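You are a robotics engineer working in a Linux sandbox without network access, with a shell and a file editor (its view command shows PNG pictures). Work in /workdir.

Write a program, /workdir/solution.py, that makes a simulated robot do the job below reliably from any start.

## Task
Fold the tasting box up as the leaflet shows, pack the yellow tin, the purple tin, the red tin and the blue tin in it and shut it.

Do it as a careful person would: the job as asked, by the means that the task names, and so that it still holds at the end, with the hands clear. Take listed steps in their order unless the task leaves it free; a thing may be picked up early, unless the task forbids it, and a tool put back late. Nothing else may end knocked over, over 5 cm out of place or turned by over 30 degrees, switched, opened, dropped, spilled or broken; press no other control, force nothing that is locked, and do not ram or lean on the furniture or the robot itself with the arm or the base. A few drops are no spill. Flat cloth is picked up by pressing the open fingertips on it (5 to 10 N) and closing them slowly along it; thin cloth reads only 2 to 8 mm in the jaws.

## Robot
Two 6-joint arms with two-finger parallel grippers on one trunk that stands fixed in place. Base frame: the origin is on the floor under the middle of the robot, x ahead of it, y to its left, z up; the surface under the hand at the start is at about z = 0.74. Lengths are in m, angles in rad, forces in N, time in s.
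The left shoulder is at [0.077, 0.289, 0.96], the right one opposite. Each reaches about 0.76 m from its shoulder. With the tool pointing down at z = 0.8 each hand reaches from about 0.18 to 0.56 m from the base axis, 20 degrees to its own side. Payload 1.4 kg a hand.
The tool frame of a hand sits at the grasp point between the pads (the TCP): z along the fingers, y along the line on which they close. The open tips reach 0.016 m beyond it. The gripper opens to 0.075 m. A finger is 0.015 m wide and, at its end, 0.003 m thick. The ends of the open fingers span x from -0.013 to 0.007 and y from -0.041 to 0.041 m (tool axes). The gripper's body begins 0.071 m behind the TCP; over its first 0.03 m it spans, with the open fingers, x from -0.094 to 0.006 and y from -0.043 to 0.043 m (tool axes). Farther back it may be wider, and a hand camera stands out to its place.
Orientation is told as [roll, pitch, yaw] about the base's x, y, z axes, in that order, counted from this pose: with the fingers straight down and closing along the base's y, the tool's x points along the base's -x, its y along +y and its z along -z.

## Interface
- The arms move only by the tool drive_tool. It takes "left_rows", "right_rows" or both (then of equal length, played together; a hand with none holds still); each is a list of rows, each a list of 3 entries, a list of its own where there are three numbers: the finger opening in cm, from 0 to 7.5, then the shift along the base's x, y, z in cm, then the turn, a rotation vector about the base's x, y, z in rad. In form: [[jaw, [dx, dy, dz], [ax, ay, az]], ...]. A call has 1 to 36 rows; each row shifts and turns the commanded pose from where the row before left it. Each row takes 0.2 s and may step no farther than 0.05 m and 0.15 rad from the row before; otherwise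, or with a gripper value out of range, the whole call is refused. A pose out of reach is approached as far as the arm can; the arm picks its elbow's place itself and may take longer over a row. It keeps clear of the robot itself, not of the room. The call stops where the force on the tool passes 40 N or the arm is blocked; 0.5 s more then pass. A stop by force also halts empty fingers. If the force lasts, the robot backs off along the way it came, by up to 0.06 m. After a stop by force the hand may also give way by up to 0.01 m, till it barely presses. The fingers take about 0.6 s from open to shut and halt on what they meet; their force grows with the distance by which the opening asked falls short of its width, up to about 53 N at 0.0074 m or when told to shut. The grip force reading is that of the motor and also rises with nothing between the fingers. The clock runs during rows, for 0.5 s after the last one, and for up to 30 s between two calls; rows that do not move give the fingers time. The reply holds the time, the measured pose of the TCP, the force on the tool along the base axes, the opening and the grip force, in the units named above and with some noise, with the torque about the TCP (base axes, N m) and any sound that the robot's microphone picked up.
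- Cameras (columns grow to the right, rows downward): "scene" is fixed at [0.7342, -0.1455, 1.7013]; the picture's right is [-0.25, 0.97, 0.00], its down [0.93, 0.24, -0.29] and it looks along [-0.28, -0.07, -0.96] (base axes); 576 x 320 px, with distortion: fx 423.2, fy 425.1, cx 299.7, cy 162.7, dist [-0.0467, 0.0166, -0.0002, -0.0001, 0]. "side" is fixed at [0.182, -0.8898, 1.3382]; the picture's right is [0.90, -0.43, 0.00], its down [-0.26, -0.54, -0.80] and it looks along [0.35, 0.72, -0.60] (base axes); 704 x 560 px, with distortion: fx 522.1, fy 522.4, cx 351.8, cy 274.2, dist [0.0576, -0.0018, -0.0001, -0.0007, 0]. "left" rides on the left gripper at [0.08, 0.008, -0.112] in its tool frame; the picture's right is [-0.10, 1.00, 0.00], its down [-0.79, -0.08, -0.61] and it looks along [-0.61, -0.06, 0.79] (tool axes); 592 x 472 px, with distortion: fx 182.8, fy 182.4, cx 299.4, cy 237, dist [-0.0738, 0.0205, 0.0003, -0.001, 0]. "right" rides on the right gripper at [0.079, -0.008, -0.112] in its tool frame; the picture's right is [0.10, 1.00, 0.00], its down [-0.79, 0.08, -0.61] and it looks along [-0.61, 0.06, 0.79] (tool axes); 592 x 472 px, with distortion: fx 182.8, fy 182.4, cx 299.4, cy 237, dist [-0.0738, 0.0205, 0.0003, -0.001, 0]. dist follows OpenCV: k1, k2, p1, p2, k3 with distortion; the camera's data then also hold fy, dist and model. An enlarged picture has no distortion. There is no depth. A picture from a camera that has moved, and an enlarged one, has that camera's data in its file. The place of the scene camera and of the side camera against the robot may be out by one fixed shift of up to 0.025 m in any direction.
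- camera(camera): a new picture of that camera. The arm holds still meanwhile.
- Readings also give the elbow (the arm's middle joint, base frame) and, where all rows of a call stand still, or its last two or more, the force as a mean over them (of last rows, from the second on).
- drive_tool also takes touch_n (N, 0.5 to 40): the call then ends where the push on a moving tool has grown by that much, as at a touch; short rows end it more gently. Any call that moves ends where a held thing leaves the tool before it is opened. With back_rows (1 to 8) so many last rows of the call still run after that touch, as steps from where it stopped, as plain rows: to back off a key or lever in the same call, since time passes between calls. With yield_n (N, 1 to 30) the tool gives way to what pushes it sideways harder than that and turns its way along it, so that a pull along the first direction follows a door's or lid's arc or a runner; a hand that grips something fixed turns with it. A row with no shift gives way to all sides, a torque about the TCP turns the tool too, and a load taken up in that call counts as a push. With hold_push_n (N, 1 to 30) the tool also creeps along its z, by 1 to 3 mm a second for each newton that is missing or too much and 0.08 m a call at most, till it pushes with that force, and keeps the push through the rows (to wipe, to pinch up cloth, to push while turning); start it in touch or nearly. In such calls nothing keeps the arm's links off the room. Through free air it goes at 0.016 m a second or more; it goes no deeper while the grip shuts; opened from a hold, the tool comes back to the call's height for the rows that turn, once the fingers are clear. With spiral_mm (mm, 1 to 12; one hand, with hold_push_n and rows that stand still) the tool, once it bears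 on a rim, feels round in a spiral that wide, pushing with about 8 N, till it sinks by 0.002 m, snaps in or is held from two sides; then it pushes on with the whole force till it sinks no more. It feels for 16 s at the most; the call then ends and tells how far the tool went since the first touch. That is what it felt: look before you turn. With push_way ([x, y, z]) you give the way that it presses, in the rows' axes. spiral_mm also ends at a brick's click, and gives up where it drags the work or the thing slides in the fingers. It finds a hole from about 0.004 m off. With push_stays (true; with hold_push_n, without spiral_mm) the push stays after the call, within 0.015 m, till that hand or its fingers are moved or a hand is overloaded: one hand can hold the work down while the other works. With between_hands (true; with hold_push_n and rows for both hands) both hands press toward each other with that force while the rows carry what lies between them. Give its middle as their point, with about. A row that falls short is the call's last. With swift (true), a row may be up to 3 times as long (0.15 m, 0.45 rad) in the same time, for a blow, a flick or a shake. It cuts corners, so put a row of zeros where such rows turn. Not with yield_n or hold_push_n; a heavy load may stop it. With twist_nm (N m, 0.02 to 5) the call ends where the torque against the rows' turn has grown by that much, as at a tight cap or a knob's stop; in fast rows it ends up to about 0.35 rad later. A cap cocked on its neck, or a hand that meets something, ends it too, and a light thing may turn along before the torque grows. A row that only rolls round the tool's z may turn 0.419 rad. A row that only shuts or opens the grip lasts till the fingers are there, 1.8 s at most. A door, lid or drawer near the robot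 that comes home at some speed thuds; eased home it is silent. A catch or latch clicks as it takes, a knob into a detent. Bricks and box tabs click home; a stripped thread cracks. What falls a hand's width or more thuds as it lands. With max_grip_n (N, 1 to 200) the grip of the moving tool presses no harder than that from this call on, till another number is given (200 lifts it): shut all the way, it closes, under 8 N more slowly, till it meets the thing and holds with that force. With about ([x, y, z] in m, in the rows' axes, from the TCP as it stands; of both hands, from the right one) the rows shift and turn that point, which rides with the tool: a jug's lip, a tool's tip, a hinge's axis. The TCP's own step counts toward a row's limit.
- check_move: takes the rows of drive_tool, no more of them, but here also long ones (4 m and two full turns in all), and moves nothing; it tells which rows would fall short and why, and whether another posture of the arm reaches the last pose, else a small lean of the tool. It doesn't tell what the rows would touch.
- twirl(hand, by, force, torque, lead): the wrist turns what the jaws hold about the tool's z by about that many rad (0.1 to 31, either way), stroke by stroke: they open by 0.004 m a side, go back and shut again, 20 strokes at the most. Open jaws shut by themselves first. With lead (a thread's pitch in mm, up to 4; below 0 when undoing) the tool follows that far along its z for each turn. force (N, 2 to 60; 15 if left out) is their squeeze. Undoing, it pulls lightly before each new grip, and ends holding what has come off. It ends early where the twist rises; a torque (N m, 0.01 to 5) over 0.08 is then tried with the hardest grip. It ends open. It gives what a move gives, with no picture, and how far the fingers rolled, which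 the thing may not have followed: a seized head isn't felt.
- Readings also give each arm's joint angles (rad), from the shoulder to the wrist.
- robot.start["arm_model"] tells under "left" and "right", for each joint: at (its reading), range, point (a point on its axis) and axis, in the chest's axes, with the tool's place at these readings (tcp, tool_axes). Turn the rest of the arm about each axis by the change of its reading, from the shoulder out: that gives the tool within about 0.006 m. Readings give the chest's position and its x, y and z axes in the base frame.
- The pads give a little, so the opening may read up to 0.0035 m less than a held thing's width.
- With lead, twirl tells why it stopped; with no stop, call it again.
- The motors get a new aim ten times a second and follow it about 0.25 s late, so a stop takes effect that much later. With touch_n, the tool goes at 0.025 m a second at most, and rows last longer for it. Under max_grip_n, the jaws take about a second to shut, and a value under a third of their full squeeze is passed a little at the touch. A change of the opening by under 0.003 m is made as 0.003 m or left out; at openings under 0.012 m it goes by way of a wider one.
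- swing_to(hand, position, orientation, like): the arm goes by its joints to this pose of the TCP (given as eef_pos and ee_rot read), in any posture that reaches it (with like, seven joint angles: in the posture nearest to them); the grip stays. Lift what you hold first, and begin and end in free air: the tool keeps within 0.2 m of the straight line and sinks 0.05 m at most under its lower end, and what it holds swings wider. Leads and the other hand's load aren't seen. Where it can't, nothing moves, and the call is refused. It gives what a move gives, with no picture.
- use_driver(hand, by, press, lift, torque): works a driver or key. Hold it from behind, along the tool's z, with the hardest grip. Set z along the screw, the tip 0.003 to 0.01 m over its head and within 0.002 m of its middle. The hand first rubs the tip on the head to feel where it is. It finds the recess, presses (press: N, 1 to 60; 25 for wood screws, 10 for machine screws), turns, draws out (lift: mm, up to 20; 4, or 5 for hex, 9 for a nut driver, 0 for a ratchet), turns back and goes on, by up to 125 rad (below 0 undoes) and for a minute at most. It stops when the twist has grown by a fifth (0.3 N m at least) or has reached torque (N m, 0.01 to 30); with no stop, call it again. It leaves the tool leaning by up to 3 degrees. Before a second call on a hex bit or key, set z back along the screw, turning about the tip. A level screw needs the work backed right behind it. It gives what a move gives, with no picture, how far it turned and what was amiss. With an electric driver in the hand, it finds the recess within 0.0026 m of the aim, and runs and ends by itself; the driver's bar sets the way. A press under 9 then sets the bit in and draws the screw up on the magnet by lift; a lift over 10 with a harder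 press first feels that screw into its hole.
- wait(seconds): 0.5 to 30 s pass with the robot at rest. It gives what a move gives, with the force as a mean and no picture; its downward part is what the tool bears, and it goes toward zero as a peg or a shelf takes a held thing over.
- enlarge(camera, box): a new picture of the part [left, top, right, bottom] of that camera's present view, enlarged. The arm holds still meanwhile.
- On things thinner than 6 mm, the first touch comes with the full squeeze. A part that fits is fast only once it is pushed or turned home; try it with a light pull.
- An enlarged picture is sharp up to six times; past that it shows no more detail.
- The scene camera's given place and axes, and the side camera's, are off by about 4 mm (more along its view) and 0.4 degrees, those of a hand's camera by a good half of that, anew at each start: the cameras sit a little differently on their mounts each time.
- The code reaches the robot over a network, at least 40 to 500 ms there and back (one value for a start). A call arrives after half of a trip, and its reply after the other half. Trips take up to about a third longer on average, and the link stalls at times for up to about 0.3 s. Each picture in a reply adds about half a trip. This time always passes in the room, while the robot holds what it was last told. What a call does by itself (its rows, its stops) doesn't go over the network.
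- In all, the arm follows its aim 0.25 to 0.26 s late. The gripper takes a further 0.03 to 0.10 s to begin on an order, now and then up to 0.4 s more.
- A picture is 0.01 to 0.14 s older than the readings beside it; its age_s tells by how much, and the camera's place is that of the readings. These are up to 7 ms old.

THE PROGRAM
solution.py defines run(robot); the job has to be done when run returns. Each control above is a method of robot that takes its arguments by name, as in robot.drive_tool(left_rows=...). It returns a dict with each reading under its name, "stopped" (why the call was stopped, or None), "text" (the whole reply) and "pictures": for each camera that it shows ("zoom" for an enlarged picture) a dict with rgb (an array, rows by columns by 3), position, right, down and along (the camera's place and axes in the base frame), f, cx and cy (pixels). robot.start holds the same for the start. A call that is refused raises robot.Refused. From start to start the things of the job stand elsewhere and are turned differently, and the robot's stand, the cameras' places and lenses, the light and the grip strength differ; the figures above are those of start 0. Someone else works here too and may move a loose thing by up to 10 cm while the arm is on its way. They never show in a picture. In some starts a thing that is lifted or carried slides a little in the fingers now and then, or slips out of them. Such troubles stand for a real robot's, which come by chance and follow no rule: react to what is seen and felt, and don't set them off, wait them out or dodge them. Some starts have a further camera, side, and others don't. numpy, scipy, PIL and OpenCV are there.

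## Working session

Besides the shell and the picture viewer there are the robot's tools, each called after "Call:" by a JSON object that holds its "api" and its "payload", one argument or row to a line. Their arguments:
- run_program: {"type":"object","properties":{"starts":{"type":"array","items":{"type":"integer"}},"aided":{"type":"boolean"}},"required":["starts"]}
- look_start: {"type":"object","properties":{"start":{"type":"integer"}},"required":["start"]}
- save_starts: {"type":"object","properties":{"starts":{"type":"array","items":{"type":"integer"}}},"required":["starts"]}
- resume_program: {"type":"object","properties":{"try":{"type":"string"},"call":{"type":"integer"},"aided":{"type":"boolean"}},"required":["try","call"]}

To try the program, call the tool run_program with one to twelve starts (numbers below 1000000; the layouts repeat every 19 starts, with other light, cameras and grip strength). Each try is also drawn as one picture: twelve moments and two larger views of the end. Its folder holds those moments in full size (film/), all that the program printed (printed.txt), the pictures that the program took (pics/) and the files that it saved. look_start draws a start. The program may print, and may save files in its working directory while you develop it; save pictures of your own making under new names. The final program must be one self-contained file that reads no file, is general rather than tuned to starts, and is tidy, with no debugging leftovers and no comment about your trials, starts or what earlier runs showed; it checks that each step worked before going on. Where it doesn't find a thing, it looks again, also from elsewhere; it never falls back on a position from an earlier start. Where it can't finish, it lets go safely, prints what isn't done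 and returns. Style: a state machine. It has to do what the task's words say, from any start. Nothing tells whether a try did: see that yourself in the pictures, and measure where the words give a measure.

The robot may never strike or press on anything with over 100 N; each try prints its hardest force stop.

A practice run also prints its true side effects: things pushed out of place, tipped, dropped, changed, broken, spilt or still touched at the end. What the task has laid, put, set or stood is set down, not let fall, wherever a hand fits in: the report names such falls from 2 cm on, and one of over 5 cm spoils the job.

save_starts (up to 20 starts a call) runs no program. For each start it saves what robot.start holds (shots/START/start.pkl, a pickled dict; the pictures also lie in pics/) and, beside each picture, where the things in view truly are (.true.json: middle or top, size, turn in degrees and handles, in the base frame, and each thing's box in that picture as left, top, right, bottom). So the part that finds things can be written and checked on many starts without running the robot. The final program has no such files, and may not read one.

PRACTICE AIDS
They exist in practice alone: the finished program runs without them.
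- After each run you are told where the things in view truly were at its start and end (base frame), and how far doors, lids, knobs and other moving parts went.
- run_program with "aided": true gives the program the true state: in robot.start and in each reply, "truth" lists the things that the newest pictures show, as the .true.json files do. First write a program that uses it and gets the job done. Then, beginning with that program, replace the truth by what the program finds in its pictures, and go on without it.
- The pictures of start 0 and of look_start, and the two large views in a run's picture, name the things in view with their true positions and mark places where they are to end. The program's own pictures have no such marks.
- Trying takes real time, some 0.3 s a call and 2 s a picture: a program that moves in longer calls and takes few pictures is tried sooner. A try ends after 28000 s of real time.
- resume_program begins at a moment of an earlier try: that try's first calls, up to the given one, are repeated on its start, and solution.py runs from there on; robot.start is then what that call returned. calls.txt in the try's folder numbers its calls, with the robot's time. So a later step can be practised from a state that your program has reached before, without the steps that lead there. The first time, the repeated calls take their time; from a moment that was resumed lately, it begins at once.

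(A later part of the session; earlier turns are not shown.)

```bash
cd /workdir && cut -c1-190 runs/053_start7/log.txt | head -150
```

```text
== survey t0.0 cpu 1
  look1 s q0.99 0.389 -0.072 70 err -9 -1 -0 
  tins1 y 0.623 0.223 err -7 1 z0.756 tilt 0; p 0.422 0.214 err -10 1 z0.756 tilt 0; r 0.391 0.382 err -7 -0 z0.756 tilt 0; b 0.531 0.320 err -9 3 z0.756 tilt 0;
  look2 r q0.97 0.394 -0.074 70 err -4 -3 -0 
  look3 l q0.95 0.394 -0.071 70 err -4 0 -0 
  tins3 y -; p 0.430 0.215 err -2 2 z0.756 tilt 0; r -; b -;
   5 survey L g75.1/0 at 219,192,145 P 0,0,0 F -1,-3,2 off 1,1,1
   7 survey R g75.1/0 at -153,34,145 P 0,0,0 F -2,2,-1 off -3,-0,1
  look4 s q0.97 0.394 -0.071 70 err -4 -0 -0 
  tins4 y 0.628 0.223 err -2 1 z0.756 tilt 0; p 0.426 0.214 err -6 1 z0.756 tilt 0; r 0.396 0.382 err -2 0 z0.756 tilt 0; b 0.535 0.321 err -5 4 z0.756 tilt 0;
  look5 r q0.97 0.394 -0.071 70 err -4 0 -0 
  look6 l q0.93 0.392 -0.070 70 err -6 1 -0 
  tins6 y -; p 0.427 0.213 err -5 -0 z0.756 tilt 0; r 0.394 0.381 err -4 -1 z0.756 tilt 0; b -;
== right_side t7.0 cpu 14
  23 rest<clear_tins R g75.1/0 at -380,-41,163 P 0,0,0 F -0,2,0 off -1,-1,-1
  26 pick L g75.1/0 at 278,63,55 P 0,0,0 F -0,-0,0 off -0,-2,4
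  tins7 p 0.427 0.217 err -5 4 z0.756 tilt 0;
  29 pick L g69.9/0 at 281,65,13 P 0,0,0 F -0,0,0 off -1,-1,2
  32 pick L g47.0/27 at 280,66,12 P 0,0,0 F 0,-0,0 off -1,-0,1
  34 carry L g47.0/27 at 335,91,53 P 0,0,0 F 0,0,-0 off 0,0,-4
  37 carry L g47.0/27 at 335,90,11 P 0,0,-3 F 0,0,4 off 0,-0,-0
  39 carry L g57.8/0 at 334,92,80 P 0,0,0 F 0,1,-2 off -1,2,-3
  tins8 p 0.423 0.275 err -6 4 z0.756 tilt 0;
  42 drag L g24.0/0 at 231,215,165 P 0,0,0 F 0,-2,1 off 0,0,1
  45 drag R g45.4/0 at -171,-2,74 P 0,0,0 F 1,-3,-0 off -1,-2,1
  48 drag L g0.0/0 at 116,0,75 P 0,0,0 F 1,7,-0 off 1,0,2
  49 drag L g0.0/0 at 116,-2,17 P 0,0,0 F -0,-0,0 off 1,-2,4 R g0.0/42 at -170,-1,15 P 0,0,0 F -0,-3,0 off 0,-1,2
  51 drag L g0.0/0 at 118,2,-0 P 0,0,-8 F -0,-2,7 off 3,2,-3 R g0.0/41 at -172,-0,2 P 0,0,-8 F -0,2,9 off -2,-0,-1
  54 drag L g0.0/0 at 117,-9,1 P -0,3,-8 F -0,-6,7 off -1,-10,-2 R g0.0/41 at -172,2,2 P -1,-2,-8 F 0,2,4 off 0,2,-1
  55 drag L g0.0/0 at 118,-2,1 P 0,4,-8 F -1,-4,7 off -0,-3,-2 R g0.0/42 at -172,1,2 P -1,-2,-8 F 1,3,4 off -0,1,-1
  58 drag L g0.0/0 at 119,-1,97 P 0,0,0 F 1,-0,-1 off 1,1,-3 R g0.0/42 at -172,2,100 P 0,0,0 F -0,-2,-1 off 0,0,-2
  look9 l q0.96 0.369 -0.068 79 err -8 2 0 
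  60 drag L g0.0/0 at 264,152,164 P 0,0,0 F 0,-3,1 off -0,0,-0
  62 drag R g0.0/41 at -171,-2,75 P 0,0,0 F 0,-0,1 off -1,-2,2
  64 drag L g0.0/0 at 116,2,74 P 0,0,0 F 1,3,-0 off 1,2,1
  66 drag L g0.0/0 at 115,-1,17 P 0,0,0 F 1,1,1 off 0,-1,4 R g0.0/41 at -171,-1,13 P 0,0,0 F 0,-0,2 off -1,-1,0
  68 drag L g0.0/0 at 117,-0,1 P 0,0,-8 F 0,1,8 off 2,-0,-2 R g0.0/42 at -173,-0,2 P 0,0,-8 F 0,-1,8 off -3,-0,-1
  70 drag L g0.0/0 at 116,-15,2 P -0,2,-8 F -2,-7,6 off -1,-15,-1 R g0.0/42 at -173,4,2 P -1,-2,-8 F 1,2,4 off -0,4,-1
  71 drag L g0.0/0 at 116,-7,2 P -0,4,-8 F -1,-6,8 off -1,-6,-1 R g0.0/42 at -173,3,2 P -1,-2,-8 F 2,3,5 off -1,3,-1
  74 drag L g0.0/0 at 117,-8,99 P 0,0,0 F -1,1,-0 off 1,-1,-3 R g0.0/41 at -173,5,99 P 0,0,0 F 0,-0,-1 off 0,1,-3
  look10 l q0.96 0.361 -0.069 83 err -8 2 -0 
  76 side L g0.0/0 at 201,-2,129 P 0,0,0 F -0,-2,0 off 1,-2,-1
  80 lift_flap R g74.8/0 at -1,99,70 P 0,0,0 F -2,1,0 off -1,-0,1
  look11 r q0.93 0.362 -0.068 83 err -7 3 -0 
  82 meet_edge R g74.8/0 at 1,100,10 P 0,0,0 F -1,1,0 off 1,-0,2
  84 land<meet_edge R g75.1/0 at 2,100,-1 P 0,0,-24 F 0,2,24 off 2,-0,-1
  86 meet_edge R g69.9/0 at 2,98,-1 P 0,0,-24 F -1,2,25 off 2,0,1
  87 meet_edge R g68.6/8 at 1,97,-1 P 0,0,-24 F 0,1,24 off 1,1,0
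  93 lift_flap R g62.9/9 at -1,95,14 P 0,0,-24 F -2,2,24 off -1,1,0
  95 lift_flap R g75.1/0 at -1,100,55 P 0,0,0 F 3,-2,-1 off -1,-0,-2
  96 lift_flap R g75.1/0 at -2,100,65 P 0,0,0 F -1,1,-1 off -2,1,-4
  look12 r q0.95 0.362 -0.068 82 err -6 3 -1 rs=13~2/12
  99 lift_flap R g75.1/0 at 1,-101,70 P 0,0,0 F -4,5,1 off 1,-2,1
  look13 r q0.89 0.362 -0.070 82 err -6 1 -1 
 101 meet_edge R g75.1/0 at 2,-101,12 P 0,0,0 F -4,4,1 off 2,-1,3
 104 land<meet_edge R g74.2/0 at 0,-99,-1 P 0,0,-24 F -1,6,23 off 0,1,-0
 105 meet_edge R g71.0/0 at 0,-100,-1 P 0,0,-24 F -0,0,24 off 0,-3,0
 106 meet_edge R g67.8/0 at 1,-99,-1 P 0,0,-24 F 2,-3,25 off 1,-3,-0
 107 meet_edge R g66.4/13 at 2,-98,-0 P 0,0,-24 F 3,-3,24 off 2,-5,0
 113 lift_flap R g39.7/0 at 3,-93,9 P 0,0,-24 F -0,2,24 off 3,2,-4
 116 lift_flap R g74.8/0 at 0,-100,58 P 0,0,0 F -4,5,0 off 0,-0,1
 116 lift_flap R g74.8/0 at -2,-99,63 P 0,0,0 F 3,-4,-1 off -2,0,-5
  look14 r q0.88 0.363 -0.070 82 err -5 1 -1 ls=10~2/10
 121 raise_side R g54.8/0 at -16,90,77 P 0,0,0 F 2,-1,-1 off -1,-1,0
 124 hold_down L g0.0/0 at 27,-0,13 P 0,0,0 F -0,1,1 off 0,-0,1
 126 land<hold_down L g0.0/0 at 29,2,1 P 0,0,-28 F -1,-2,27 off 2,2,-2
  look15 r q0.99 0.362 -0.070 82 err -6 1 -1 
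 128 push_over L g0.0/0 at 29,3,1 P 0,0,-28 F -1,-0,27 off 1,2,-2 R g54.8/0 at -15,111,13 P 0,0,0 F 0,0,2 off 0,-1,2
 130 land<push_over R g54.5/0 at -13,110,4 P 0,0,-3 F -2,2,10 off 2,-2,5
 134 push_over L g0.0/0 at 27,5,-1 P 0,3,-28 F -1,-2,26 off -0,4,-4 R g55.6/4 at -15,79,35 P -0,-5,-4 F 1,9,5 off -0,23,-1
 136 push_over L g0.0/0 at 28,5,-1 P 0,3,-28 F -2,-2,26 off -0,4,-4 R g55.1/2 at -15,42,35 P -0,-5,-2 F 1,5,-0 off 0,0,1
 138 push_over L g0.0/0 at 28,4,0 P 0,2,-28 F -1,-2,27 off -0,3,-3 R g55.1/2 at -18,28,21 P -0,-4,-12 F -1,5,16 off -3,6,3
 141 push_over L g0.0/0 at 28,4,0 P 0,2,-28 F -1,-2,27 off -0,3,-3 R g55.1/2 at -17,27,19 P -0,-4,-16 F -0,3,18 off -2,-1,4
 144 push_over L g0.0/0 at 28,4,0 P 0,2,-28 F -1,-1,28 off -0,3,-3 R g55.1/2 at -18,25,16 P -0,-4,-18 F -0,2,16 off -3,-2,0
 147 push_over L g0.0/0 at 29,3,1 P 0,0,-28 F 0,1,28 off 1,2,-2 R g54.8/0 at -16,65,85 P 0,0,0 F -0,-0,-1 off -1,1,-3
 150 lift_off<raise_side L g0.0/0 at 41,2,74 P 0,0,0 F -1,-1,-2 off -0,1,-3 R g54.8/0 at -62,-1,106 P 0,0,0 F -0,1,0 off -2,-1,1
  look16 r q0.93 0.363 -0.069 83 err -5 2 -0 rs=90~1/89 rfe=-30~35/-32 rbe=-32~1/-32
== left_side t149.5 cpu 19
 152 side L g0.0/0 at 196,1,126 P 0,0,0 F -1,-2,-0 off -4,1,-4
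 154 raise_side R g54.8/0 at -15,-93,77 P 0,0,0 F -2,3,0 off -0,-2,0
 158 hold_down L g0.0/0 at 27,44,14 P 0,0,0 F 1,1,2 off 0,-1,2
 160 land<hold_down L g0.0/0 at 30,48,1 P 0,0,-28 F -2,1,27 off 3,3,-2
  look17 r q0.90 0.363 -0.068 83 err -5 3 -0 rfe=-37~12/-32
 162 push_over L g0.0/0 at 28,49,2 P 0,0,-28 F -1,-1,26 off 1,2,-1 R g54.8/0 at -15,-113,13 P 0,0,0 F -2,4,1 off -0,-1,1
 164 land<push_over R g54.8/0 at -14,-113,4 P 0,0,-3 F -3,3,5 off 1,-1,5
 168 push_over L g0.0/0 at 28,47,2 P -0,-3,-28 F 1,1,29 off 1,1,-1 R g55.1/3 at -15,-53,34 P 0,5,-4 F 1,-5,4 off 0,3,-4
 170 push_over L g0.0/0 at 28,47,2 P -0,-2,-28 F -1,2,28 off 1,1,-1 R g55.4/3 at -15,-43,33 P 0,5,-2 F 1,-6,-0 off -0,-1,-4
 173 push_over L g0.0/0 at 28,48,2 P -0,-2,-28 F -0,1,27 off 1,1,-1 R g55.1/2 at -16,-26,21 P 0,4,-14 F 0,-4,16 off -1,0,3
 175 push_over L g0.0/0 at 28,48,2 P -0,-2,-28 F 0,2,28 off 1,1,-1 R g55.1/2 at -16,-26,20 P 0,4,-15 F 0,-3,15 off -1,1,2
 178 push_over L g0.0/0 at 28,48,2 P -0,-2,-28 F -1,1,27 off 1,1,-1 R g55.1/2 at -16,-25,19 P 0,4,-16 F -0,-3,16 off -1,1,0
 181 push_over L g0.0/0 at 28,49,1 P 0,0,-28 F -0,-2,27 off 1,2,-2 R g54.8/0 at -16,-62,80 P 0,0,0 F -1,0,-0 off -1,2,-4
 184 lift_off<raise_side L g0.0/0 at 42,49,74 P 0,0,0 F -0,-0,-1 off 1,2,-4 R g54.8/0 at -61,0,102 P 0,0,0 F 0,-2,0 off -1,0,-3
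  look18 r q0.91 0.362 -0.070 83 err -6 1 -0 ls=87~1/86 lfe=-22~3/-12 lbe=-12~1/-12
 186 raise_side R g54.8/0 at -15,-92,77 P 0,0,0 F -2,4,1 off -0,-1,1
 188 hold_down L g0.0/0 at 28,44,13 P 0,0,0 F 0,1,1 off 1,-1,1
 191 land<hold_down L g0.0/0 at 29,49,0 P 0,0,-28 F 0,-1,27 off 2,4,-3
  look19 r q0.84 0.363 -0.069 83 err -5 2 -0 
 193 push_over L g0.0/0 at 28,49,1 P 0,0,-28 F -1,-1,27 off 1,2,-2 R g54.8/0 at -15,-72,37 P 0,0,0 F 0,-3,-1 off -0,-1,1
 195 push_over L g0.0/0 at 29,47,2 P 0,-3,-28 F -0,2,27 off 2,-1,-1 R g55.1/1 at -20,-36,24 P -0,5,-4 F 0,-5,-0 off -5,20,-11
 196 push_over L g0.0/0 at 29,48,2 P 0,-1,-28 F -0,1,28 off 2,0,-1 R g55.1/1 at -20,-32,27 P -0,3,-2 F -1,0,0 off -5,10,-7
 199 push_over L g0.0/0 at 29,47,2 P 0,-2,-28 F 0,1,28 off 2,-0,-1 R g55.1/1 at -18,-25,18 P -0,4,-13 F -1,-3,17 off -3,-2,3
 202 push_over L g0.0/0 at 29,47,2 P 0,-2,-28 F 0,1,29 off 2,-0,-1 R g55.1/1 at -18,-25,18 P -0,4,-15 F -2,-2,18 off -3,-0,4
 204 push_over L g0.0/0 at 29,47,2 P 0,-2,-28 F -1,0,28 off 2,-0,-1 R g55.1/1 at -18,-25,18 P -0,4,-18 F -1,-3,21 off -3,0,4
 208 push_over L g0.0/0 at 29,49,1 P 0,0,-28 F -1,-1,28 off 2,1,-2 R g54.8/0 at -16,-61,80 P 0,0,0 F -0,0,-2 off -1,2,-5
 210 lift_off<raise_side L g0.0/0 at 41,49,74 P 0,0,0 F 0,2,-1 off 1,2,-3 R g54.8/0 at -59,1,101 P 0,0,0 F 1,-1,0 off 1,1,-4
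  look20 r q0.94 0.362 -0.070 83 err -6 1 -0 ls=89~1/88 lfe=-21~3/-15 lbe=-17~1/-16
== back_ears t210.3 cpu 21
 215 hover<ears R g54.8/0 at -128,1,117 P 0,0,0 F -0,-1,1 off 2,1,-1
 217 hover<ears L g74.5/0 at 128,1,120 P 0,0,0 F -1,-1,1 off -2,1,2
  look21 l q0.90 0.361 -0.069 83 err -7 2 -0 
 220 hold_down L g35.4/0 at 57,40,14 P 0,0,0 F -0,-2,-0 off 2,0,2
 222 land<hold_down L g0.0/41 at 60,40,2 P 0,0,-18 F 1,-1,18 off 5,0,-1
 227 fold_ear L g0.0/42 at 62,39,2 P 0,0,-18 F -0,1,18 off 4,-1,-1 R g39.7/0 at -110,-94,78 P 0,0,0 F -2,3,0 off -0,0,-0
  look22 r q0.86 0.361 -0.071 83 err -7 2 -0 
 229 fold_ear R g39.7/0 at -108,-92,35 P 0,0,0 F -1,2,2 off 2,-0,2
 233 swing_flap<fold_ear R g2.4/28 at -109,-92,33 P 0,0,0 F -2,1,-0 off 1,1,0
 243 swing_flap<fold_ear R g2.4/28 at -49,-65,35 P 0,0,0 F 1,-1,0 off 2,1,1
 248 fold_ear R g30.2/0 at -78,-52,86 P 0,0,0 F -1,1,-1 off 1,1,-4
  look23 l q0.92 0.361 -0.073 83 err -7 0 -0 ls=89~1/86 lbe=83~2/85
 253 fold_ear R g63.2/0 at -106,103,77 P 0,0,0 F 0,-1,0 off 1,1,-1
  look24 r q0.95 0.361 -0.072 83 err -7 1 -0 
 255 fold_ear R g63.2/0 at -105,99,33 P 0,0,0 F 1,0,2 off 1,0,0
 257 swing_flap<fold_ear R g27.3/0 at -111,78,32 P 0,0,0 F -1,2,0 off -1,4,-2
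TROUBLE back_ears t257 ['ears', 'fold_ear', 'swing_flap']: the right hand missed the flap
 259 let_go R g39.4/0 at -111,83,89 P 0,0,0 F -1,-0,-2 off -0,2,-2
 265 rest<let_go R g75.1/0 at -372,15,164 P 0,0,0 F 2,3,-1 off 1,1,0
 268 let_go L g11.9/0 at 96,39,51 P 0,0,0 F -0,-1,-1 off -2,1,-1
 270 rest<let_go L g74.5/0 at 356,135,163 P 0,0,0 F 0,-2,0 off -1,-2,-1
  look25 s q0.99 0.363 -0.074 82 err -5 -1 -1 rbe=-14~2/-14 lbe=87~4/?
  look26 l q0.94 0.363 -0.073 83 err -5 0 -0 lbe=86~2/?
  look27 r q0.96 0.363 -0.072 83 err -5 1 -0 
== back_ears t269.9 cpu 24
 274 hover<ears R g75.1/0 at -129,-1,120 P 0,0,0 F 1,-3,1 off 1,-1,2
 276 hover<ears L g74.5/0 at 131,-0,119 P 0,0,0 F 1,3,-1 off 1,-0,1
  look28 l q0.87 0.361 -0.072 83 err -7 1 -0 
 280 hold_down L g32.7/0 at 57,40,14 P 0,0,0 F 0,-1,1 off 2,0,2
 282 land<hold_down L g0.0/21 at 59,40,2 P 0,0,-18 F 1,2,21 off 4,-0,-1
 286 fold_ear L g0.0/20 at 61,39,2 P 0,0,-18 F 0,0,19 off 3,-1,-1 R g55.1/0 at -111,93,77 P 0,0,0 F -1,-1,0 off -0,1,-0
  look29 r q0.99 0.362 -0.072 83 err -6 2 -0 
 288 fold_ear R g55.1/0 at -111,89,34 P 0,0,0 F 1,-1,2 off -0,-1,1
 291 swing_flap<fold_ear R g2.4/30 at -109,75,33 P 0,0,0 F 0,0,0 off 1,0,-0
 301 swing_flap<fold_ear R g2.4/30 at -51,67,34 P 0,0,0 F -1,-1,1 off 0,1,0
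 305 fold_ear R g30.2/0 at -81,55,87 P 0,0,0 F -1,-0,-1 off -1,2,-4
  look30 l q0.93 0.362 -0.073 83 err -6 1 -0 rs=86~0/86 rbe=84~2/85
 308 lift_off<ears L g0.0/20 at 72,43,76 P 0,0,0 F -0,-0,-2 off 1,3,-3
== front_ears t308.1 cpu 25
 310 hover<ears L g0.0/21 at 129,3,119 P 0,0,0 F 2,3,-1 off -1,3,1
 312 hover<ears R g74.8/0 at -131,1,116 P 0,0,0 F 0,3,-0 off -1,1,-2
  look31 r q0.97 0.363 -0.073 83 err -5 1 -0 
 315 hold_down R g40.8/0 at -32,15,14 P 0,0,0 F -0,-3,-1 off 0,-0,2
```

```bash
cd /workdir && cut -c1-170 runs/053_start7/log.txt | sed -n '151,200p' | grep -v "rest<\|let_go"; echo; cut -c1-200 runs/053_start11/log.txt | sed -n '14,70p'
```

```text
 317 land<hold_down R g7.6/0 at -38,15,4 P 0,0,-18 F -0,1,21 off -6,-0,1
 322 fold_ear L g40.0/0 at 112,-96,80 P 0,0,0 F 3,5,0 off 2,-0,2 R g0.0/0 at -42,14,3 P 0,0,-18 F -1,0,19 off -7,-0,-0
  look32 l q0.94 0.364 -0.072 83 err -6 0 -0 
 324 fold_ear L g40.0/0 at 112,-92,34 P 0,0,0 F 2,2,-0 off 2,0,2
 327 swing_flap<fold_ear L g2.4/28 at 110,-94,34 P 0,0,0 F -1,-2,1 off 0,-1,2
 338 swing_flap<fold_ear L g2.4/28 at 50,-66,36 P 0,0,0 F -1,-2,-0 off -0,-1,2
 342 fold_ear L g30.2/0 at 78,-54,94 P 0,0,0 F 0,1,-0 off -1,-1,4
  look33 r q0.80 0.365 -0.070 83 err -5 2 -0 ls=89~1/86 lfe=82~2/85
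 347 fold_ear L g65.1/0 at 103,111,73 P 0,0,0 F -1,-2,0 off 2,1,-2
  look34 l q0.98 0.364 -0.071 83 err -6 1 -0 
 349 fold_ear L g65.1/0 at 108,103,33 P 0,0,0 F 2,1,1 off -2,0,2
 351 swing_flap<fold_ear L g30.2/0 at 113,72,34 P 0,0,0 F -2,-1,-1 off 2,5,0
TROUBLE front_ears t351 ['ears', 'fold_ear', 'swing_flap']: the left hand missed the flap
  look35 s q0.98 0.368 -0.074 82 err -5 -0 -0 rfe=5~2/4 lfe=75~26/?
  look36 l q0.91 0.369 -0.074 82 err -4 0 -0 lfe=85~2/?
  look37 r q0.92 0.368 -0.073 82 err -5 1 -0 
== front_ears t364.0 cpu 28
 368 drag L g54.0/0 at 278,142,165 P 0,0,0 F 0,1,0 off 2,3,1
 370 drag R g47.0/0 at -171,-1,74 P 0,0,0 F -1,2,0 off -1,-1,1
 372 drag L g0.0/0 at 118,1,76 P 0,0,0 F -2,-3,0 off 3,1,3
 374 drag L g0.0/0 at 117,-0,17 P 0,0,0 F 1,2,2 off 2,-0,4 R g0.0/11 at -171,-0,14 P 0,0,0 F 1,1,1 off -1,-0,1
 376 drag L g0.0/0 at 119,0,4 P 0,0,-8 F -0,-1,8 off 4,0,1 R g0.0/12 at -170,1,3 P 0,0,-8 F 0,-0,9 off -0,1,-0
 378 drag L g0.0/0 at 114,-19,4 P 0,2,-8 F -1,-6,7 off -4,-19,1 R g0.0/12 at -172,1,3 P 1,-0,-8 F -2,-0,9 off -1,0,-0
 380 drag L g0.0/0 at 118,-6,4 P 1,4,-8 F -3,-6,6 off -1,-6,1 R g0.0/12 at -171,1,3 P 1,-0,-8 F -1,1,8 off -0,0,0
 382 drag L g0.0/0 at 120,-4,100 P 0,0,0 F 0,1,-1 off 2,2,-4 R g0.0/11 at -172,3,99 P 0,0,0 F 0,4,-2 off -1,2,-4
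  look38 l q0.96 0.362 -0.071 83 err -7 1 -0 
 384 hover<ears L g0.0/0 at 130,3,115 P 0,0,0 F 0,-0,-1 off 0,3,-3
 385 hover<ears R g74.5/0 at -131,0,115 P 0,0,0 F -1,-1,-1 off -1,0,-3
  look39 r q0.97 0.362 -0.071 83 err -7 1 -0 
 388 hold_down R g41.6/0 at -33,15,13 P 0,0,0 F -2,3,2 off -1,0,1
 390 land<hold_down R g0.0/42 at -41,15,3 P 0,0,-18 F -0,-2,19 off -9,0,-0
 394 fold_ear L g54.8/0 at 109,90,75 P 0,0,0 F -1,-2,0 off 2,0,-1 R g0.0/42 at -41,15,3 P 0,0,-18 F -0,-0,20 off -5,0,-0
  look40 l q0.94 0.363 -0.071 83 err -6 -1 -0 
 396 fold_ear L g54.8/0 at 115,81,35 P 0,0,0 F 0,-1,1 off -0,0,2
 399 swing_flap<fold_ear L g15.1/0 at 111,67,35 P 0,0,0 F -1,0,0 off 3,4,0
TROUBLE front_ears t399 ['ears', 'fold_ear', 'swing_flap']: the left hand missed the flap
  look41 s q0.99 0.370 -0.073 81 err -5 -0 0 rfe=6~2/5 lfe=73~9/?
  look42 l q0.91 0.370 -0.073 81 err -5 0 0 lfe=85~2/?
  look43 r q0.94 0.370 -0.072 81 err -5 1 0 
END FRONT_EARS t411 real 417 cpu 31 looks 43

== right_side t7.4 cpu 14
  23 drag L g62.9/0 at 214,-8,163 P 0,0,0 F -2,-1,-0 off -2,-0,-1
  27 drag R g27.1/0 at -170,1,74 P 0,0,0 F 1,7,-0 off -0,1,1
  29 drag L g0.0/0 at 115,-1,74 P 0,0,0 F 2,1,0 off 0,-1,1
  31 drag L g0.0/0 at 115,-2,15 P 0,0,0 F -2,0,1 off -0,-2,2 R g0.2/0 at -170,-1,16 P 0,0,0 F 1,1,1 off -0,-1,3
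  33 drag L g0.0/0 at 116,-1,3 P 0,0,-8 F 0,-2,8 off 1,-1,0 R g0.0/0 at -169,1,1 P 0,0,-8 F 2,6,7 off 1,1,-2
  39 drag L g0.4/2 at 132,16,4 P -2,-1,-8 F 6,5,11 off 15,16,1 R g0.0/0 at -170,-10,3 P -2,2,-8 F 1,-5,8 off -0,-12,-0
  41 drag L g0.2/2 at 121,8,5 P -4,-2,-8 F 5,2,9 off 4,8,2 R g0.2/1 at -176,2,2 P -2,3,-8 F 1,-4,6 off -6,1,-1
  44 drag L g0.0/0 at 121,9,102 P 0,0,0 F 2,3,0 off 1,1,-3 R g0.2/0 at -177,3,100 P 0,0,0 F -0,0,-0 off -1,1,-3
  look7 l q0.97 0.364 -0.052 96 err 4 1 -1 
  47 drag L g0.0/0 at 278,64,163 P 0,0,0 F -2,-2,1 off -2,-2,-1
  48 drag R g0.2/0 at -171,3,74 P 0,0,0 F 0,1,1 off -1,3,1
  51 drag L g0.0/0 at 117,2,74 P 0,0,0 F 0,-0,1 off 2,2,1
  53 drag L g0.0/0 at 113,0,15 P 0,0,0 F -0,-1,1 off -2,0,2 R g0.2/0 at -171,-1,15 P 0,0,0 F -0,2,0 off -1,-1,2
  55 drag L g0.0/0 at 116,0,3 P 0,0,-8 F -1,-1,8 off 1,0,-0 R g0.0/0 at -173,1,2 P 0,0,-8 F -1,-1,6 off -3,1,-1
  57 drag L g0.0/0 at 122,9,3 P -2,-1,-8 F 3,2,9 off 6,8,-0 R g0.0/0 at -170,-12,3 P -1,2,-8 F 1,-4,7 off 2,-12,-0
  59 drag L g0.0/0 at 118,6,3 P -3,-2,-8 F 2,3,8 off 2,5,-0 R g0.0/0 at -176,-0,2 P -2,3,-8 F 1,-4,6 off -3,-0,-1
  62 drag L g0.0/0 at 117,5,100 P 0,0,0 F 0,1,0 off -1,-0,-3 R g0.2/0 at -177,2,99 P 0,0,0 F 0,2,-1 off -1,3,-3
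  look8 l q0.98 0.356 -0.066 89 err 4 2 -1 
  64 side L g0.0/0 at 199,1,129 P 0,0,0 F -0,-2,1 off -1,1,-1
  69 lift_flap R g74.6/0 at -1,100,71 P 0,0,0 F -2,1,1 off -1,1,2
  look9 r q0.96 0.350 -0.068 89 err -2 0 -1 
  72 meet_edge R g74.6/0 at 1,99,11 P 0,0,0 F -1,0,1 off 1,-0,2
   * t74 right hand out of reach, approached as far as the arm can: row 6 (row 6: the arm would meet the robot's body; 
  74 land<meet_edge R g74.4/0 at 0,103,-0 P 0,0,0 F -1,-3,18 off 0,0,0
TROUBLE right_side t74 ['land', 'go', 'go']: a pose was out of reach
   * t76 right hand out of reach, approached as far as the arm can: row 5 (row 5: the arm would meet the robot's body; 
  76 let_go R g74.4/0 at 0,103,-0 P 0,0,0 F -0,-3,13 off 0,0,0
  78 let_go L g12.1/0 at 198,-2,129 P 0,0,0 F 0,0,1 off -1,1,-1
  80 rest<let_go L g74.8/0 at 364,84,164 P 0,0,0 F -1,-2,-0 off -2,-2,0
  look10 s q0.99 0.354 -0.067 90 err 2 1 -0 rs=1~7/0 rfe=-6~13/0 rbe=-2~11/0
  look11 l q0.94 0.356 -0.068 89 err 4 0 -1 rs=0~3/0 rbe=-2~35/0
  look12 r q0.89 0.350 -0.068 89 err -2 -0 -1 rbe=-1~3/0
== right_side t79.8 cpu 17
  85 side L g74.8/0 at 199,4,133 P 0,0,0 F 1,0,1 off -1,4,3
  86 lift_flap R g74.6/0 at -11,116,47 P 0,0,0 F -3,1,-0 off -11,17,-22
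  look13 r q0.91 0.351 -0.069 89 err -1 -1 -1 
   * t89 right hand out of reach, approached as far as the arm can: row 2 (row 2: the arm would meet the robot's body; 
  89 meet_edge R g74.6/0 at -7,116,36 P 0,0,0 F 0,-1,0 off 0,0,0
TROUBLE right_side t89 ['meet_edge', 'go', 'go']: a pose was out of reach
  90 let_go R g74.6/0 at -8,117,36 P 0,0,0 F -0,-0,0 off -0,0,-0
  94 rest<let_go R g74.6/0 at -371,49,160 P 0,0,0 F 1,2,-1 off 1,4,-4
  96 let_go L g74.8/0 at 199,5,133 P 0,0,0 F 1,-0,0 off -1,1,-0
  98 rest<let_go L g74.8/0 at 365,86,166 P 0,0,0 F -0,-1,-0 off -2,-1,2
  look14 s q1.00 0.354 -0.068 90 err 2 -0 -0 rs=2~5/? rfe=-1~8/0 rbe=-2~9/0
  look15 l q0.94 0.354 -0.068 89 err 2 -0 -1 rs=3~2/? rfe=-2~1/0 rbe=4~3/0
  look16 r q0.98 0.353 -0.071 89 err 1 -3 -1 
== right_side t98.2 cpu 18
 103 side L g74.8/0 at 201,1,130 P 0,0,0 F 1,4,-0 off 1,1,-0
 107 lift_flap R g74.6/0 at 4,102,66 P 0,0,0 F 2,-2,-0 off 4,3,-2
  look17 r q0.95 0.350 -0.070 89 err -2 -2 -1 
 110 meet_edge R g74.6/0 at 2,103,6 P 0,0,0 F 3,-0,-1 off 2,3,-2
   * t112 right hand out of reach, approached as far as the arm can: row 7 (row 7: the arm would meet the robot's body; 
 112 land<meet_edge R g74.4/0 at 3,104,0 P 0,0,0 F 0,-1,23 off 0,0,0
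TROUBLE right_side t112 ['land', 'go', 'go']: a pose was out of reach
   * t114 right hand out of reach, approached as far as the arm can: row 5 (row 5: the arm would meet the robot's body; 
 114 let_go R g74.4/0 at 3,104,-0 P 0,0,0 F -1,-1,23 off 0,0,0
```

```bash
cd /workdir && grep -n "meet the robot" runs/053_start11/calls.txt | cut -c1-600 | head -3; sed -n 1,12p runs/053_start11/calls.txt | cut -c1-220; ls runs/053_start11 runs/053_start11/film; cut -c1-170 runs/053_start0/log.txt | sed -n '14,140p' | grep -v "rest<\|let_go\|push_over"
```

```text
1 0.3 s camera
2 1.9 s camera
3 2.7 s camera
4 5.0 s drive_tool
5 7.4 s drive_tool
6 7.9 s camera
7 8.7 s camera
8 9.5 s camera
9 23.1 s drive_tool
10 27.0 s drive_tool
11 29.0 s drive_tool
12 31.0 s drive_tool
runs/053_start11:
calls.txt
film
film.png
log.txt
look001.pkl
look002.pkl
look003.pkl
look004.pkl
look005.pkl
look006.pkl
look007.pkl
look008.pkl
look009.pkl
look010.pkl
look011.pkl
look012.pkl
look013.pkl
look014.pkl
look015.pkl
look016.pkl
look017.pkl
look018.pkl
look019.pkl
look020.pkl
pics
printed.txt
save_right_side_0.bin
save_right_side_1.bin
save_right_side_2.bin
save_survey_0.bin
solution.py

runs/053_start11/film:
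00_0s.png
01_7s.png
02_23s.png
03_29s.png
04_47s.png
05_59s.png
06_70s.png
07_80s.png
08_95s.png
09_99s.png
10_114s.png
11_121s.png
  tins6 y 0.371 0.115 err -6 -5 z0.756 tilt 0; p 0.643 0.087 err -6 -8 z0.756 tilt 0; r 0.283 0.166 err -7 -3 z0.756 tilt 0; b -;
== right_side t7.2 cpu 15
  28 pick L g75.0/0 at 324,61,54 P 0,0,0 F 1,0,0 off -1,-0,3
  tins7 y 0.369 0.112 err -8 -8 z0.756 tilt 0;
  31 pick L g69.9/0 at 320,62,13 P 0,0,0 F -0,-0,1 off -1,-1,2
  34 pick L g46.6/29 at 321,63,11 P 0,0,0 F -0,0,-1 off -0,0,0
  38 carry L g46.6/29 at 374,-69,57 P 0,0,0 F -1,2,0 off -1,-0,1
  40 carry L g46.6/28 at 374,-67,11 P 0,0,-3 F -1,-3,4 off -1,1,-0
  43 carry L g57.8/0 at 375,-68,81 P 0,0,0 F -0,-2,-1 off -0,1,-3
  tins8 y 0.510 0.124 err -6 -8 z0.756 tilt 0;
  48 drag L g0.0/0 at 394,192,164 P 0,0,0 F 1,-2,1 off -1,3,-0
  50 drag R g56.9/0 at -173,-0,74 P 0,0,0 F -0,-4,0 off -3,-0,1
  54 drag L g0.0/0 at 114,-1,75 P 0,0,0 F 4,6,1 off -1,-1,2
  56 drag L g0.0/0 at 113,1,17 P 0,0,0 F -3,-6,0 off -2,1,4 R g0.0/0 at -171,-1,15 P 0,0,0 F -1,-0,1 off -1,-1,2
  58 drag L g0.0/0 at 114,1,6 P 0,0,-8 F -3,-3,9 off -1,1,3 R g0.0/0 at -171,-1,2 P 0,0,-8 F -1,0,8 off -1,-1,-1
  62 drag L g0.0/0 at 110,-2,3 P 3,0,-8 F -4,-2,9 off -5,-3,0 R g0.2/1 at -179,1,2 P 3,-1,-8 F -4,3,8 off -8,2,-1
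  64 drag L g0.0/0 at 115,-1,3 P 3,1,-8 F -3,-2,9 off 1,-2,-0 R g0.0/1 at -168,-2,2 P 4,-1,-8 F -1,1,2 off 2,-1,-1
  67 drag L g0.0/0 at 117,2,100 P 0,0,0 F 0,0,-1 off 1,3,-3 R g0.0/0 at -169,-0,100 P 0,0,0 F -0,4,-0 off -0,2,-3
  look9 l q0.97 0.351 -0.095 84 err -11 -4 -0 
  70 drag L g0.0/0 at 302,116,164 P 0,0,0 F -2,-2,0 off -2,-1,-0
  71 drag R g0.0/0 at -169,1,74 P 0,0,0 F 1,-0,1 off 1,1,1
  74 drag L g0.0/0 at 117,1,74 P 0,0,0 F 2,4,-1 off 2,1,1
  76 drag L g0.0/0 at 116,-1,15 P 0,0,0 F -0,-0,1 off 1,-1,2 R g0.0/0 at -170,1,14 P 0,0,0 F -0,0,2 off 0,1,1
  78 drag L g0.0/0 at 117,1,2 P 0,0,-8 F -0,-0,7 off 2,1,-1 R g0.0/0 at -170,0,2 P 0,0,-8 F -1,0,9 off 0,0,-1
  80 drag L g0.0/0 at 112,-1,2 P 2,0,-8 F -5,-2,7 off -5,-2,-1 R g0.0/1 at -174,4,2 P 2,-1,-8 F -4,1,7 off -5,3,-1
  82 drag L g0.0/0 at 117,1,2 P 3,0,-8 F -2,0,6 off 1,0,-1 R g0.0/0 at -169,2,2 P 3,-1,-8 F -1,1,4 off 1,2,-1
  84 drag L g0.0/0 at 117,3,99 P 0,0,0 F -0,1,-0 off -0,1,-3 R g0.0/0 at -169,3,99 P 0,0,0 F -1,0,-1 off 0,2,-3
  look10 l q0.97 0.354 -0.075 85 err -10 -5 -1 
  87 side L g0.0/0 at 200,0,128 P 0,0,0 F 0,-1,0 off -0,0,-2
  91 lift_flap R g75.0/0 at 1,100,69 P 0,0,0 F -1,1,1 off 1,1,1
  look11 r q0.97 0.351 -0.073 85 err -13 -3 -1 
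  94 meet_edge R g75.0/0 at 1,100,11 P 0,0,0 F -0,-0,1 off 1,0,2
  96 land<meet_edge R g74.5/0 at 2,102,-0 P 0,0,-24 F -0,-1,22 off 2,2,-0
  98 meet_edge R g69.3/4 at 2,101,-0 P 0,0,-24 F -2,1,24 off 2,2,1
 104 lift_flap R g41.6/0 at 1,91,8 P 0,0,-24 F 0,-4,22 off 1,-7,-6
 106 lift_flap R g75.0/0 at -1,102,56 P 0,0,0 F 0,-0,-2 off -1,2,-1
 108 lift_flap R g75.0/0 at -2,102,65 P 0,0,0 F -1,0,-0 off -2,3,-3
  look12 r q0.93 0.348 -0.073 85 err -14 -4 -1 rs=11~2/11
 111 lift_flap R g75.0/0 at 0,-100,69 P 0,0,0 F -3,5,-0 off 0,-1,1
  look13 r q0.96 0.350 -0.073 86 err -12 -4 -0 
 114 meet_edge R g75.0/0 at 0,-99,10 P 0,0,0 F -3,3,0 off 0,1,1
 116 land<meet_edge R g74.3/0 at 1,-99,-1 P 0,0,-24 F 0,4,23 off 1,1,-1
 118 meet_edge R g70.6/1 at 1,-101,-2 P 0,0,-24 F 1,-1,24 off 1,-4,-0
 119 meet_edge R g67.4/0 at 2,-99,-2 P 0,0,-24 F 1,-2,24 off 2,-4,-0
 120 meet_edge R g65.7/12 at 3,-98,-2 P 0,0,-24 F 1,-2,24 off 3,-5,-0
 126 lift_flap R g40.3/0 at 4,-90,9 P 0,0,-24 F 0,0,22 off 4,5,-3
 129 lift_flap R g75.0/0 at 0,-100,56 P 0,0,0 F 1,1,-2 off 0,-0,0
 130 lift_flap R g75.0/0 at -2,-97,61 P 0,0,0 F 1,-0,-0 off -2,2,-7
  look14 r q0.96 0.351 -0.073 85 err -11 -4 -1 ls=9~2/10
 135 raise_side R g55.0/0 at -18,90,75 P 0,0,0 F 2,-2,0 off -3,-1,-1
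 138 hold_down L g0.0/0 at 26,-1,15 P 0,0,0 F 0,0,1 off -1,-1,3
 140 land<hold_down L g0.0/0 at 28,6,0 P 0,0,-28 F -1,1,26 off 1,6,-3
  look15 r q0.98 0.348 -0.074 86 err -14 -5 -0 
 167 lift_off<raise_side L g0.0/0 at 41,3,74 P 0,0,0 F -0,0,-2 off -1,3,-4 R g55.0/0 at -61,1,104 P 0,0,0 F -0,-0,0 off -1,1,-1
  look16 r q0.86 0.350 -0.073 86 err -12 -4 -0 rs=121~1/87 rfe=-30~40/-18 rbe=1~1/-18
== left_side t167.2 cpu 20
 171 side L g0.0/0 at 198,1,128 P 0,0,0 F -1,-0,-1 off -2,1,-2
 173 raise_side R g55.0/0 at -16,-90,77 P 0,0,0 F -1,3,0 off -1,1,0
 176 hold_down L g0.0/0 at 26,45,13 P 0,0,0 F -0,-0,1 off -1,0,1
 179 land<hold_down L g0.0/0 at 28,52,2 P 0,0,-28 F -2,-1,25 off 1,7,-1
  look17 r q0.95 0.350 -0.073 86 err -12 -4 -0 
 204 lift_off<raise_side L g0.0/0 at 40,52,75 P 0,0,0 F -1,-1,-2 off -0,4,-3 R g55.0/0 at -61,2,102 P 0,0,0 F 0,-1,-1 off -1,2,-3
  look18 r q0.94 0.350 -0.073 86 err -12 -4 -0 ls=86~0/86 lfe=-23~3/-12 lbe=-13~1/-12
 207 raise_side R g55.0/0 at -16,-91,76 P 0,0,0 F -1,3,0 off -1,0,-0
 209 hold_down L g0.0/0 at 25,45,15 P 0,0,0 F 1,1,1 off -2,0,3
 212 land<hold_down L g0.0/0 at 27,52,2 P 0,0,-28 F -2,-0,27 off -0,7,-1
  look19 r q0.91 0.350 -0.073 86 err -12 -4 -0 
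 232 lift_off<raise_side L g0.0/0 at 39,51,75 P 0,0,0 F 1,1,-2 off -0,2,-3 R g55.0/0 at -60,3,102 P 0,0,0 F 1,-1,-1 off 0,3,-3
  look20 r q0.98 0.349 -0.073 86 err -13 -4 -0 ls=89~0/89 lfe=-22~2/-20 lbe=-21~1/-20
== back_ears t232.4 cpu 22
 237 hover<ears R g55.0/0 at -129,1,118 P 0,0,0 F 1,0,1 off 1,1,-0
 240 hover<ears L g75.0/0 at 128,3,118 P 0,0,0 F 1,3,-1 off -2,3,-0
  look21 l q0.89 0.350 -0.073 86 err -12 -4 -0 
 244 hold_down L g30.0/0 at 53,39,15 P 0,0,0 F -1,-0,-1 off -2,-1,3
 246 land<hold_down L g0.0/0 at 57,40,4 P 0,0,-18 F -1,-3,18 off 2,0,1
 251 fold_ear L g0.0/0 at 57,41,4 P 0,0,-18 F -2,-1,16 off 1,1,1 R g39.9/0 at -109,-95,78 P 0,0,0 F -0,-1,-0 off 1,1,-0
  look22 r q0.96 0.349 -0.075 86 err -13 -5 -0 
 254 fold_ear R g39.9/0 at -108,-93,35 P 0,0,0 F -0,2,0 off 1,0,2
 257 swing_flap<fold_ear R g2.1/28 at -109,-94,32 P 0,0,0 F -1,1,-0 off 0,1,0
 268 swing_flap<fold_ear R g2.1/27 at -49,-64,35 P 0,0,0 F -0,-1,0 off 2,2,1
 273 fold_ear R g30.0/0 at -78,-50,86 P 0,0,0 F -0,2,-1 off 1,3,-5
  look23 l q0.96 0.349 -0.076 86 err -13 -6 -0 ls=87~1/86 lbe=84~2/85
 278 fold_ear R g55.0/0 at -109,100,77 P 0,0,0 F 0,-3,1 off 0,3,-1
  look24 r q0.98 0.349 -0.076 86 err -13 -6 -0 
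 280 fold_ear R g55.0/0 at -109,94,33 P 0,0,0 F 1,-1,-0 off 0,1,0
 283 swing_flap<fold_ear R g14.9/0 at -111,81,32 P 0,0,0 F 1,-2,-1 off -0,4,-1
TROUBLE back_ears t283 ['ears', 'fold_ear', 'swing_flap']: the right hand missed the flap
  look25 s q1.00 0.351 -0.076 86 err -11 -6 -0 rbe=-1~2/0 lbe=105~11/?
  look26 l q0.94 0.352 -0.076 86 err -10 -6 -0 lbe=85~3/?
  look27 r q0.98 0.350 -0.076 85 err -12 -6 -1 
== back_ears t297.0 cpu 25
 302 hover<ears R g74.8/0 at -130,-0,118 P 0,0,0 F 0,-1,1 off -0,-0,-0
 304 hover<ears L g75.0/0 at 131,2,119 P 0,0,0 F -1,-0,0 off 1,2,1
  look28 l q0.83 0.348 -0.077 85 err -14 -7 -1 
 308 hold_down L g33.0/0 at 52,42,15 P 0,0,0 F -1,-2,-1 off -3,2,3
 310 land<hold_down L g0.0/6 at 57,42,2 P 0,0,-18 F -0,-0,18 off 2,2,-1
 315 fold_ear L g0.0/5 at 57,42,2 P 0,0,-18 F -1,-1,18 off 1,0,-1 R g47.7/0 at -111,88,76 P 0,0,0 F 0,-1,-0 off -0,3,-2
  look29 r q1.00 0.348 -0.077 85 err -14 -6 -1 
```

View /workdir/runs/053_start11/film.png

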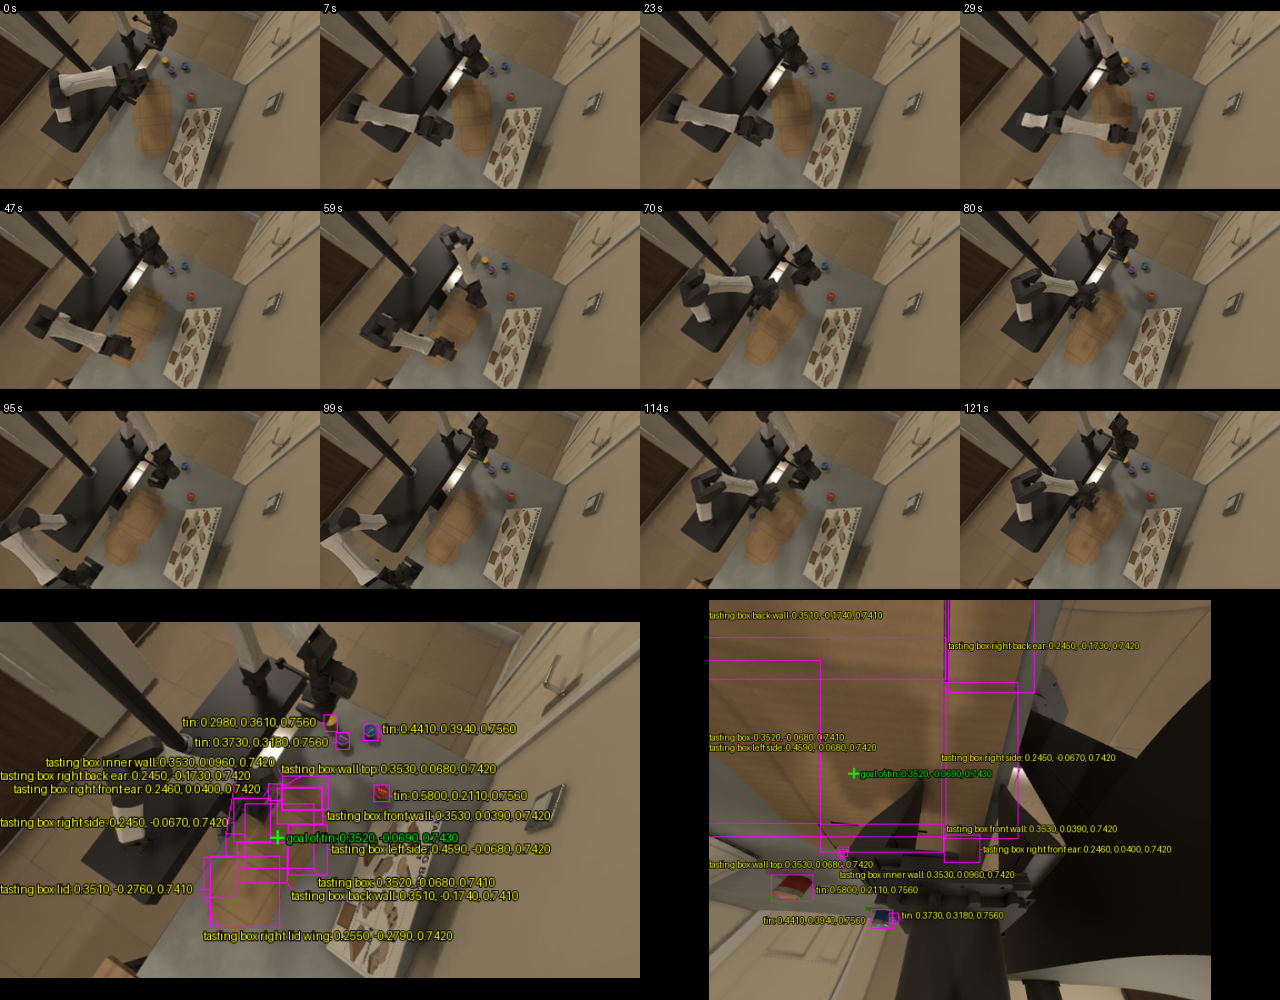

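```bash
cd /workdir && cat dev/feas3.py dev/e9.py | head -50; grep -h "check_move" -r dev/*.py | head -5; grep -h "meet the robot" -r runs/0[0-4]*/printed.txt | head -3 | cut -c1-400
```

```text
exec(''.join(open('/workdir/'+f).read() for f in('src/a_arm.py','src/b_model.py','src/c_box.py')))
np.set_printoptions(precision=0,suppress=True,linewidth=170)
L,R=Kinematics(1),Kinematics(-1)
def path(box,u,v,length,s,lean,gap,out=None):
    out=s*box.v if out is None else out; P=[]
    flip=1 if np.cross(out,-Z)@(-Y if abs(out@X)>.5 else -X)>0 else -1
    A=tool_axes(flip*out,-np.cos(lean)*Z+np.sin(lean)*box.u)
    for i,z in((-length-8,2),(-length*.7,25),(0,length-12),(length-16,17)):
        P.append(Pose.of_tip(box.at(u,v,z)-i*MM*out-out*gap/2,A))
    return P
for name,cx,cy,uc,vc,ln in(('side',.35,-.085,0,81.5,50),('side',.35,-.03,0,81.5,50),('wing',.35,-.085,-215,77.5,41.5),('wing',.35,0.0,-215,77.5,41.5),('wing',.35,0.06,-215,77.5,41.5)):
  box=Box(cx,cy,88*DEG)
  for rl,ll,d in((15,40,55),(22,42,45),(25,45,35),(20,35,60),(0,40,85)):
    o=[]
    for s in(1,-1):
        P=path(box,uc-d/3,s*vc,ln,s,rl*DEG,.055)
        H=Pose.of_tip(box.at(uc+2*d/3,0,3),tool_axes(box.u,-np.cos(ll*DEG)*Z-np.sin(ll*DEG)*box.u))
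        o+=[min(R.margin(p) for p in P)/DEG,min(gap_to_trunk(R.balls(p,.055)) for p in P)*1e3,min(gap_between(R.balls(p,.055),L.balls(H,0)) for p in P)*1e3]
    print(name,cy,rl,ll,d,'near m/trunk/gap, far',np.array(o),'L',round(L.margin(H)/DEG))
def run(robot):
    b=Bot(robot); log=[]
    c,u,v=boxframe(robot.start['truth'])
    for h,other in(('right',[0.3,0.25,0.92]),('left',[0.3,-0.3,0.92])):
        b.jgo('left' if h=='right' else 'right',other,DOWN,say=False)
        for yaw,t1,t2 in((80,20,0),(0,-15,20)):
            sg=1 if h=='right' else -1
            R=rv(rad(t1)*Y*-1)@rv(rad(t2)*X*sg)@rv(rad(yaw)*Z*sg)@DOWN
            P=lambda d,r=(0,0,0):(tcp(c+np.array(d)/1000,R),rv(np.array(r,float))@R,0)
            b.jgo(h,*P([0,0,50]),say=False)
            for d,r in[([0,0,15],(0,0,0)),([0,0,-15],(0,0,0)),([10,0,-20],(0,0,0.1)),([-10,5,-20],(0.06,0,-0.1)),([0,-10,-15],(-0.06,0.05,0)),([0,8,-10],(0,-0.06,0)),([0,0,50],(0,0,0))]:
                b.go(h,[P(d,r)]*4,step=0.008,say=False); L=b.last
                log.append((h,ik(h,*b.cmd[h]),ik(h,*b.pose(h)),L[h+'_joint angles'],L[h+'_wrist_force'],L[h+'_ft_torque']))
    pickle.dump(log,open('klog.pkl','wb'))
        t=robot.check_move(**{h+'_rows':rows})['text']
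r t15 [ 0.2711 -0.0974  0.8091] err [  9.6 -12.2   8.9] F [-0.3, 0.1, 0.0] gap 0.0304 ["right hand out of reach, approached as far as the arm can: row 10 (row 10: the arm would meet the robot's body; short by 0.016 m and 0.07 rad)"]
r t38 [ 0.2663 -0.0982  0.8071] err [  9.9 -11.1  50.4] F [0.5, -0.2, 0.4] gap 0.0304 ["right hand out of reach, approached as far as the arm can: row 1 (row 1: the arm would meet the robot's body; short by 0.006 m and 0.0 rad)"]
r t63 [ 0.2616 -0.099   0.8445] err [10.5 -9.8 87.7] F [-0.1, 0.6, 0.8] gap 0.0304 ["right hand out of reach, approached as far as the arm can: row 2 (row 2: the arm would meet the robot's body; short by 0.006 m and 0.0 rad)"]
```

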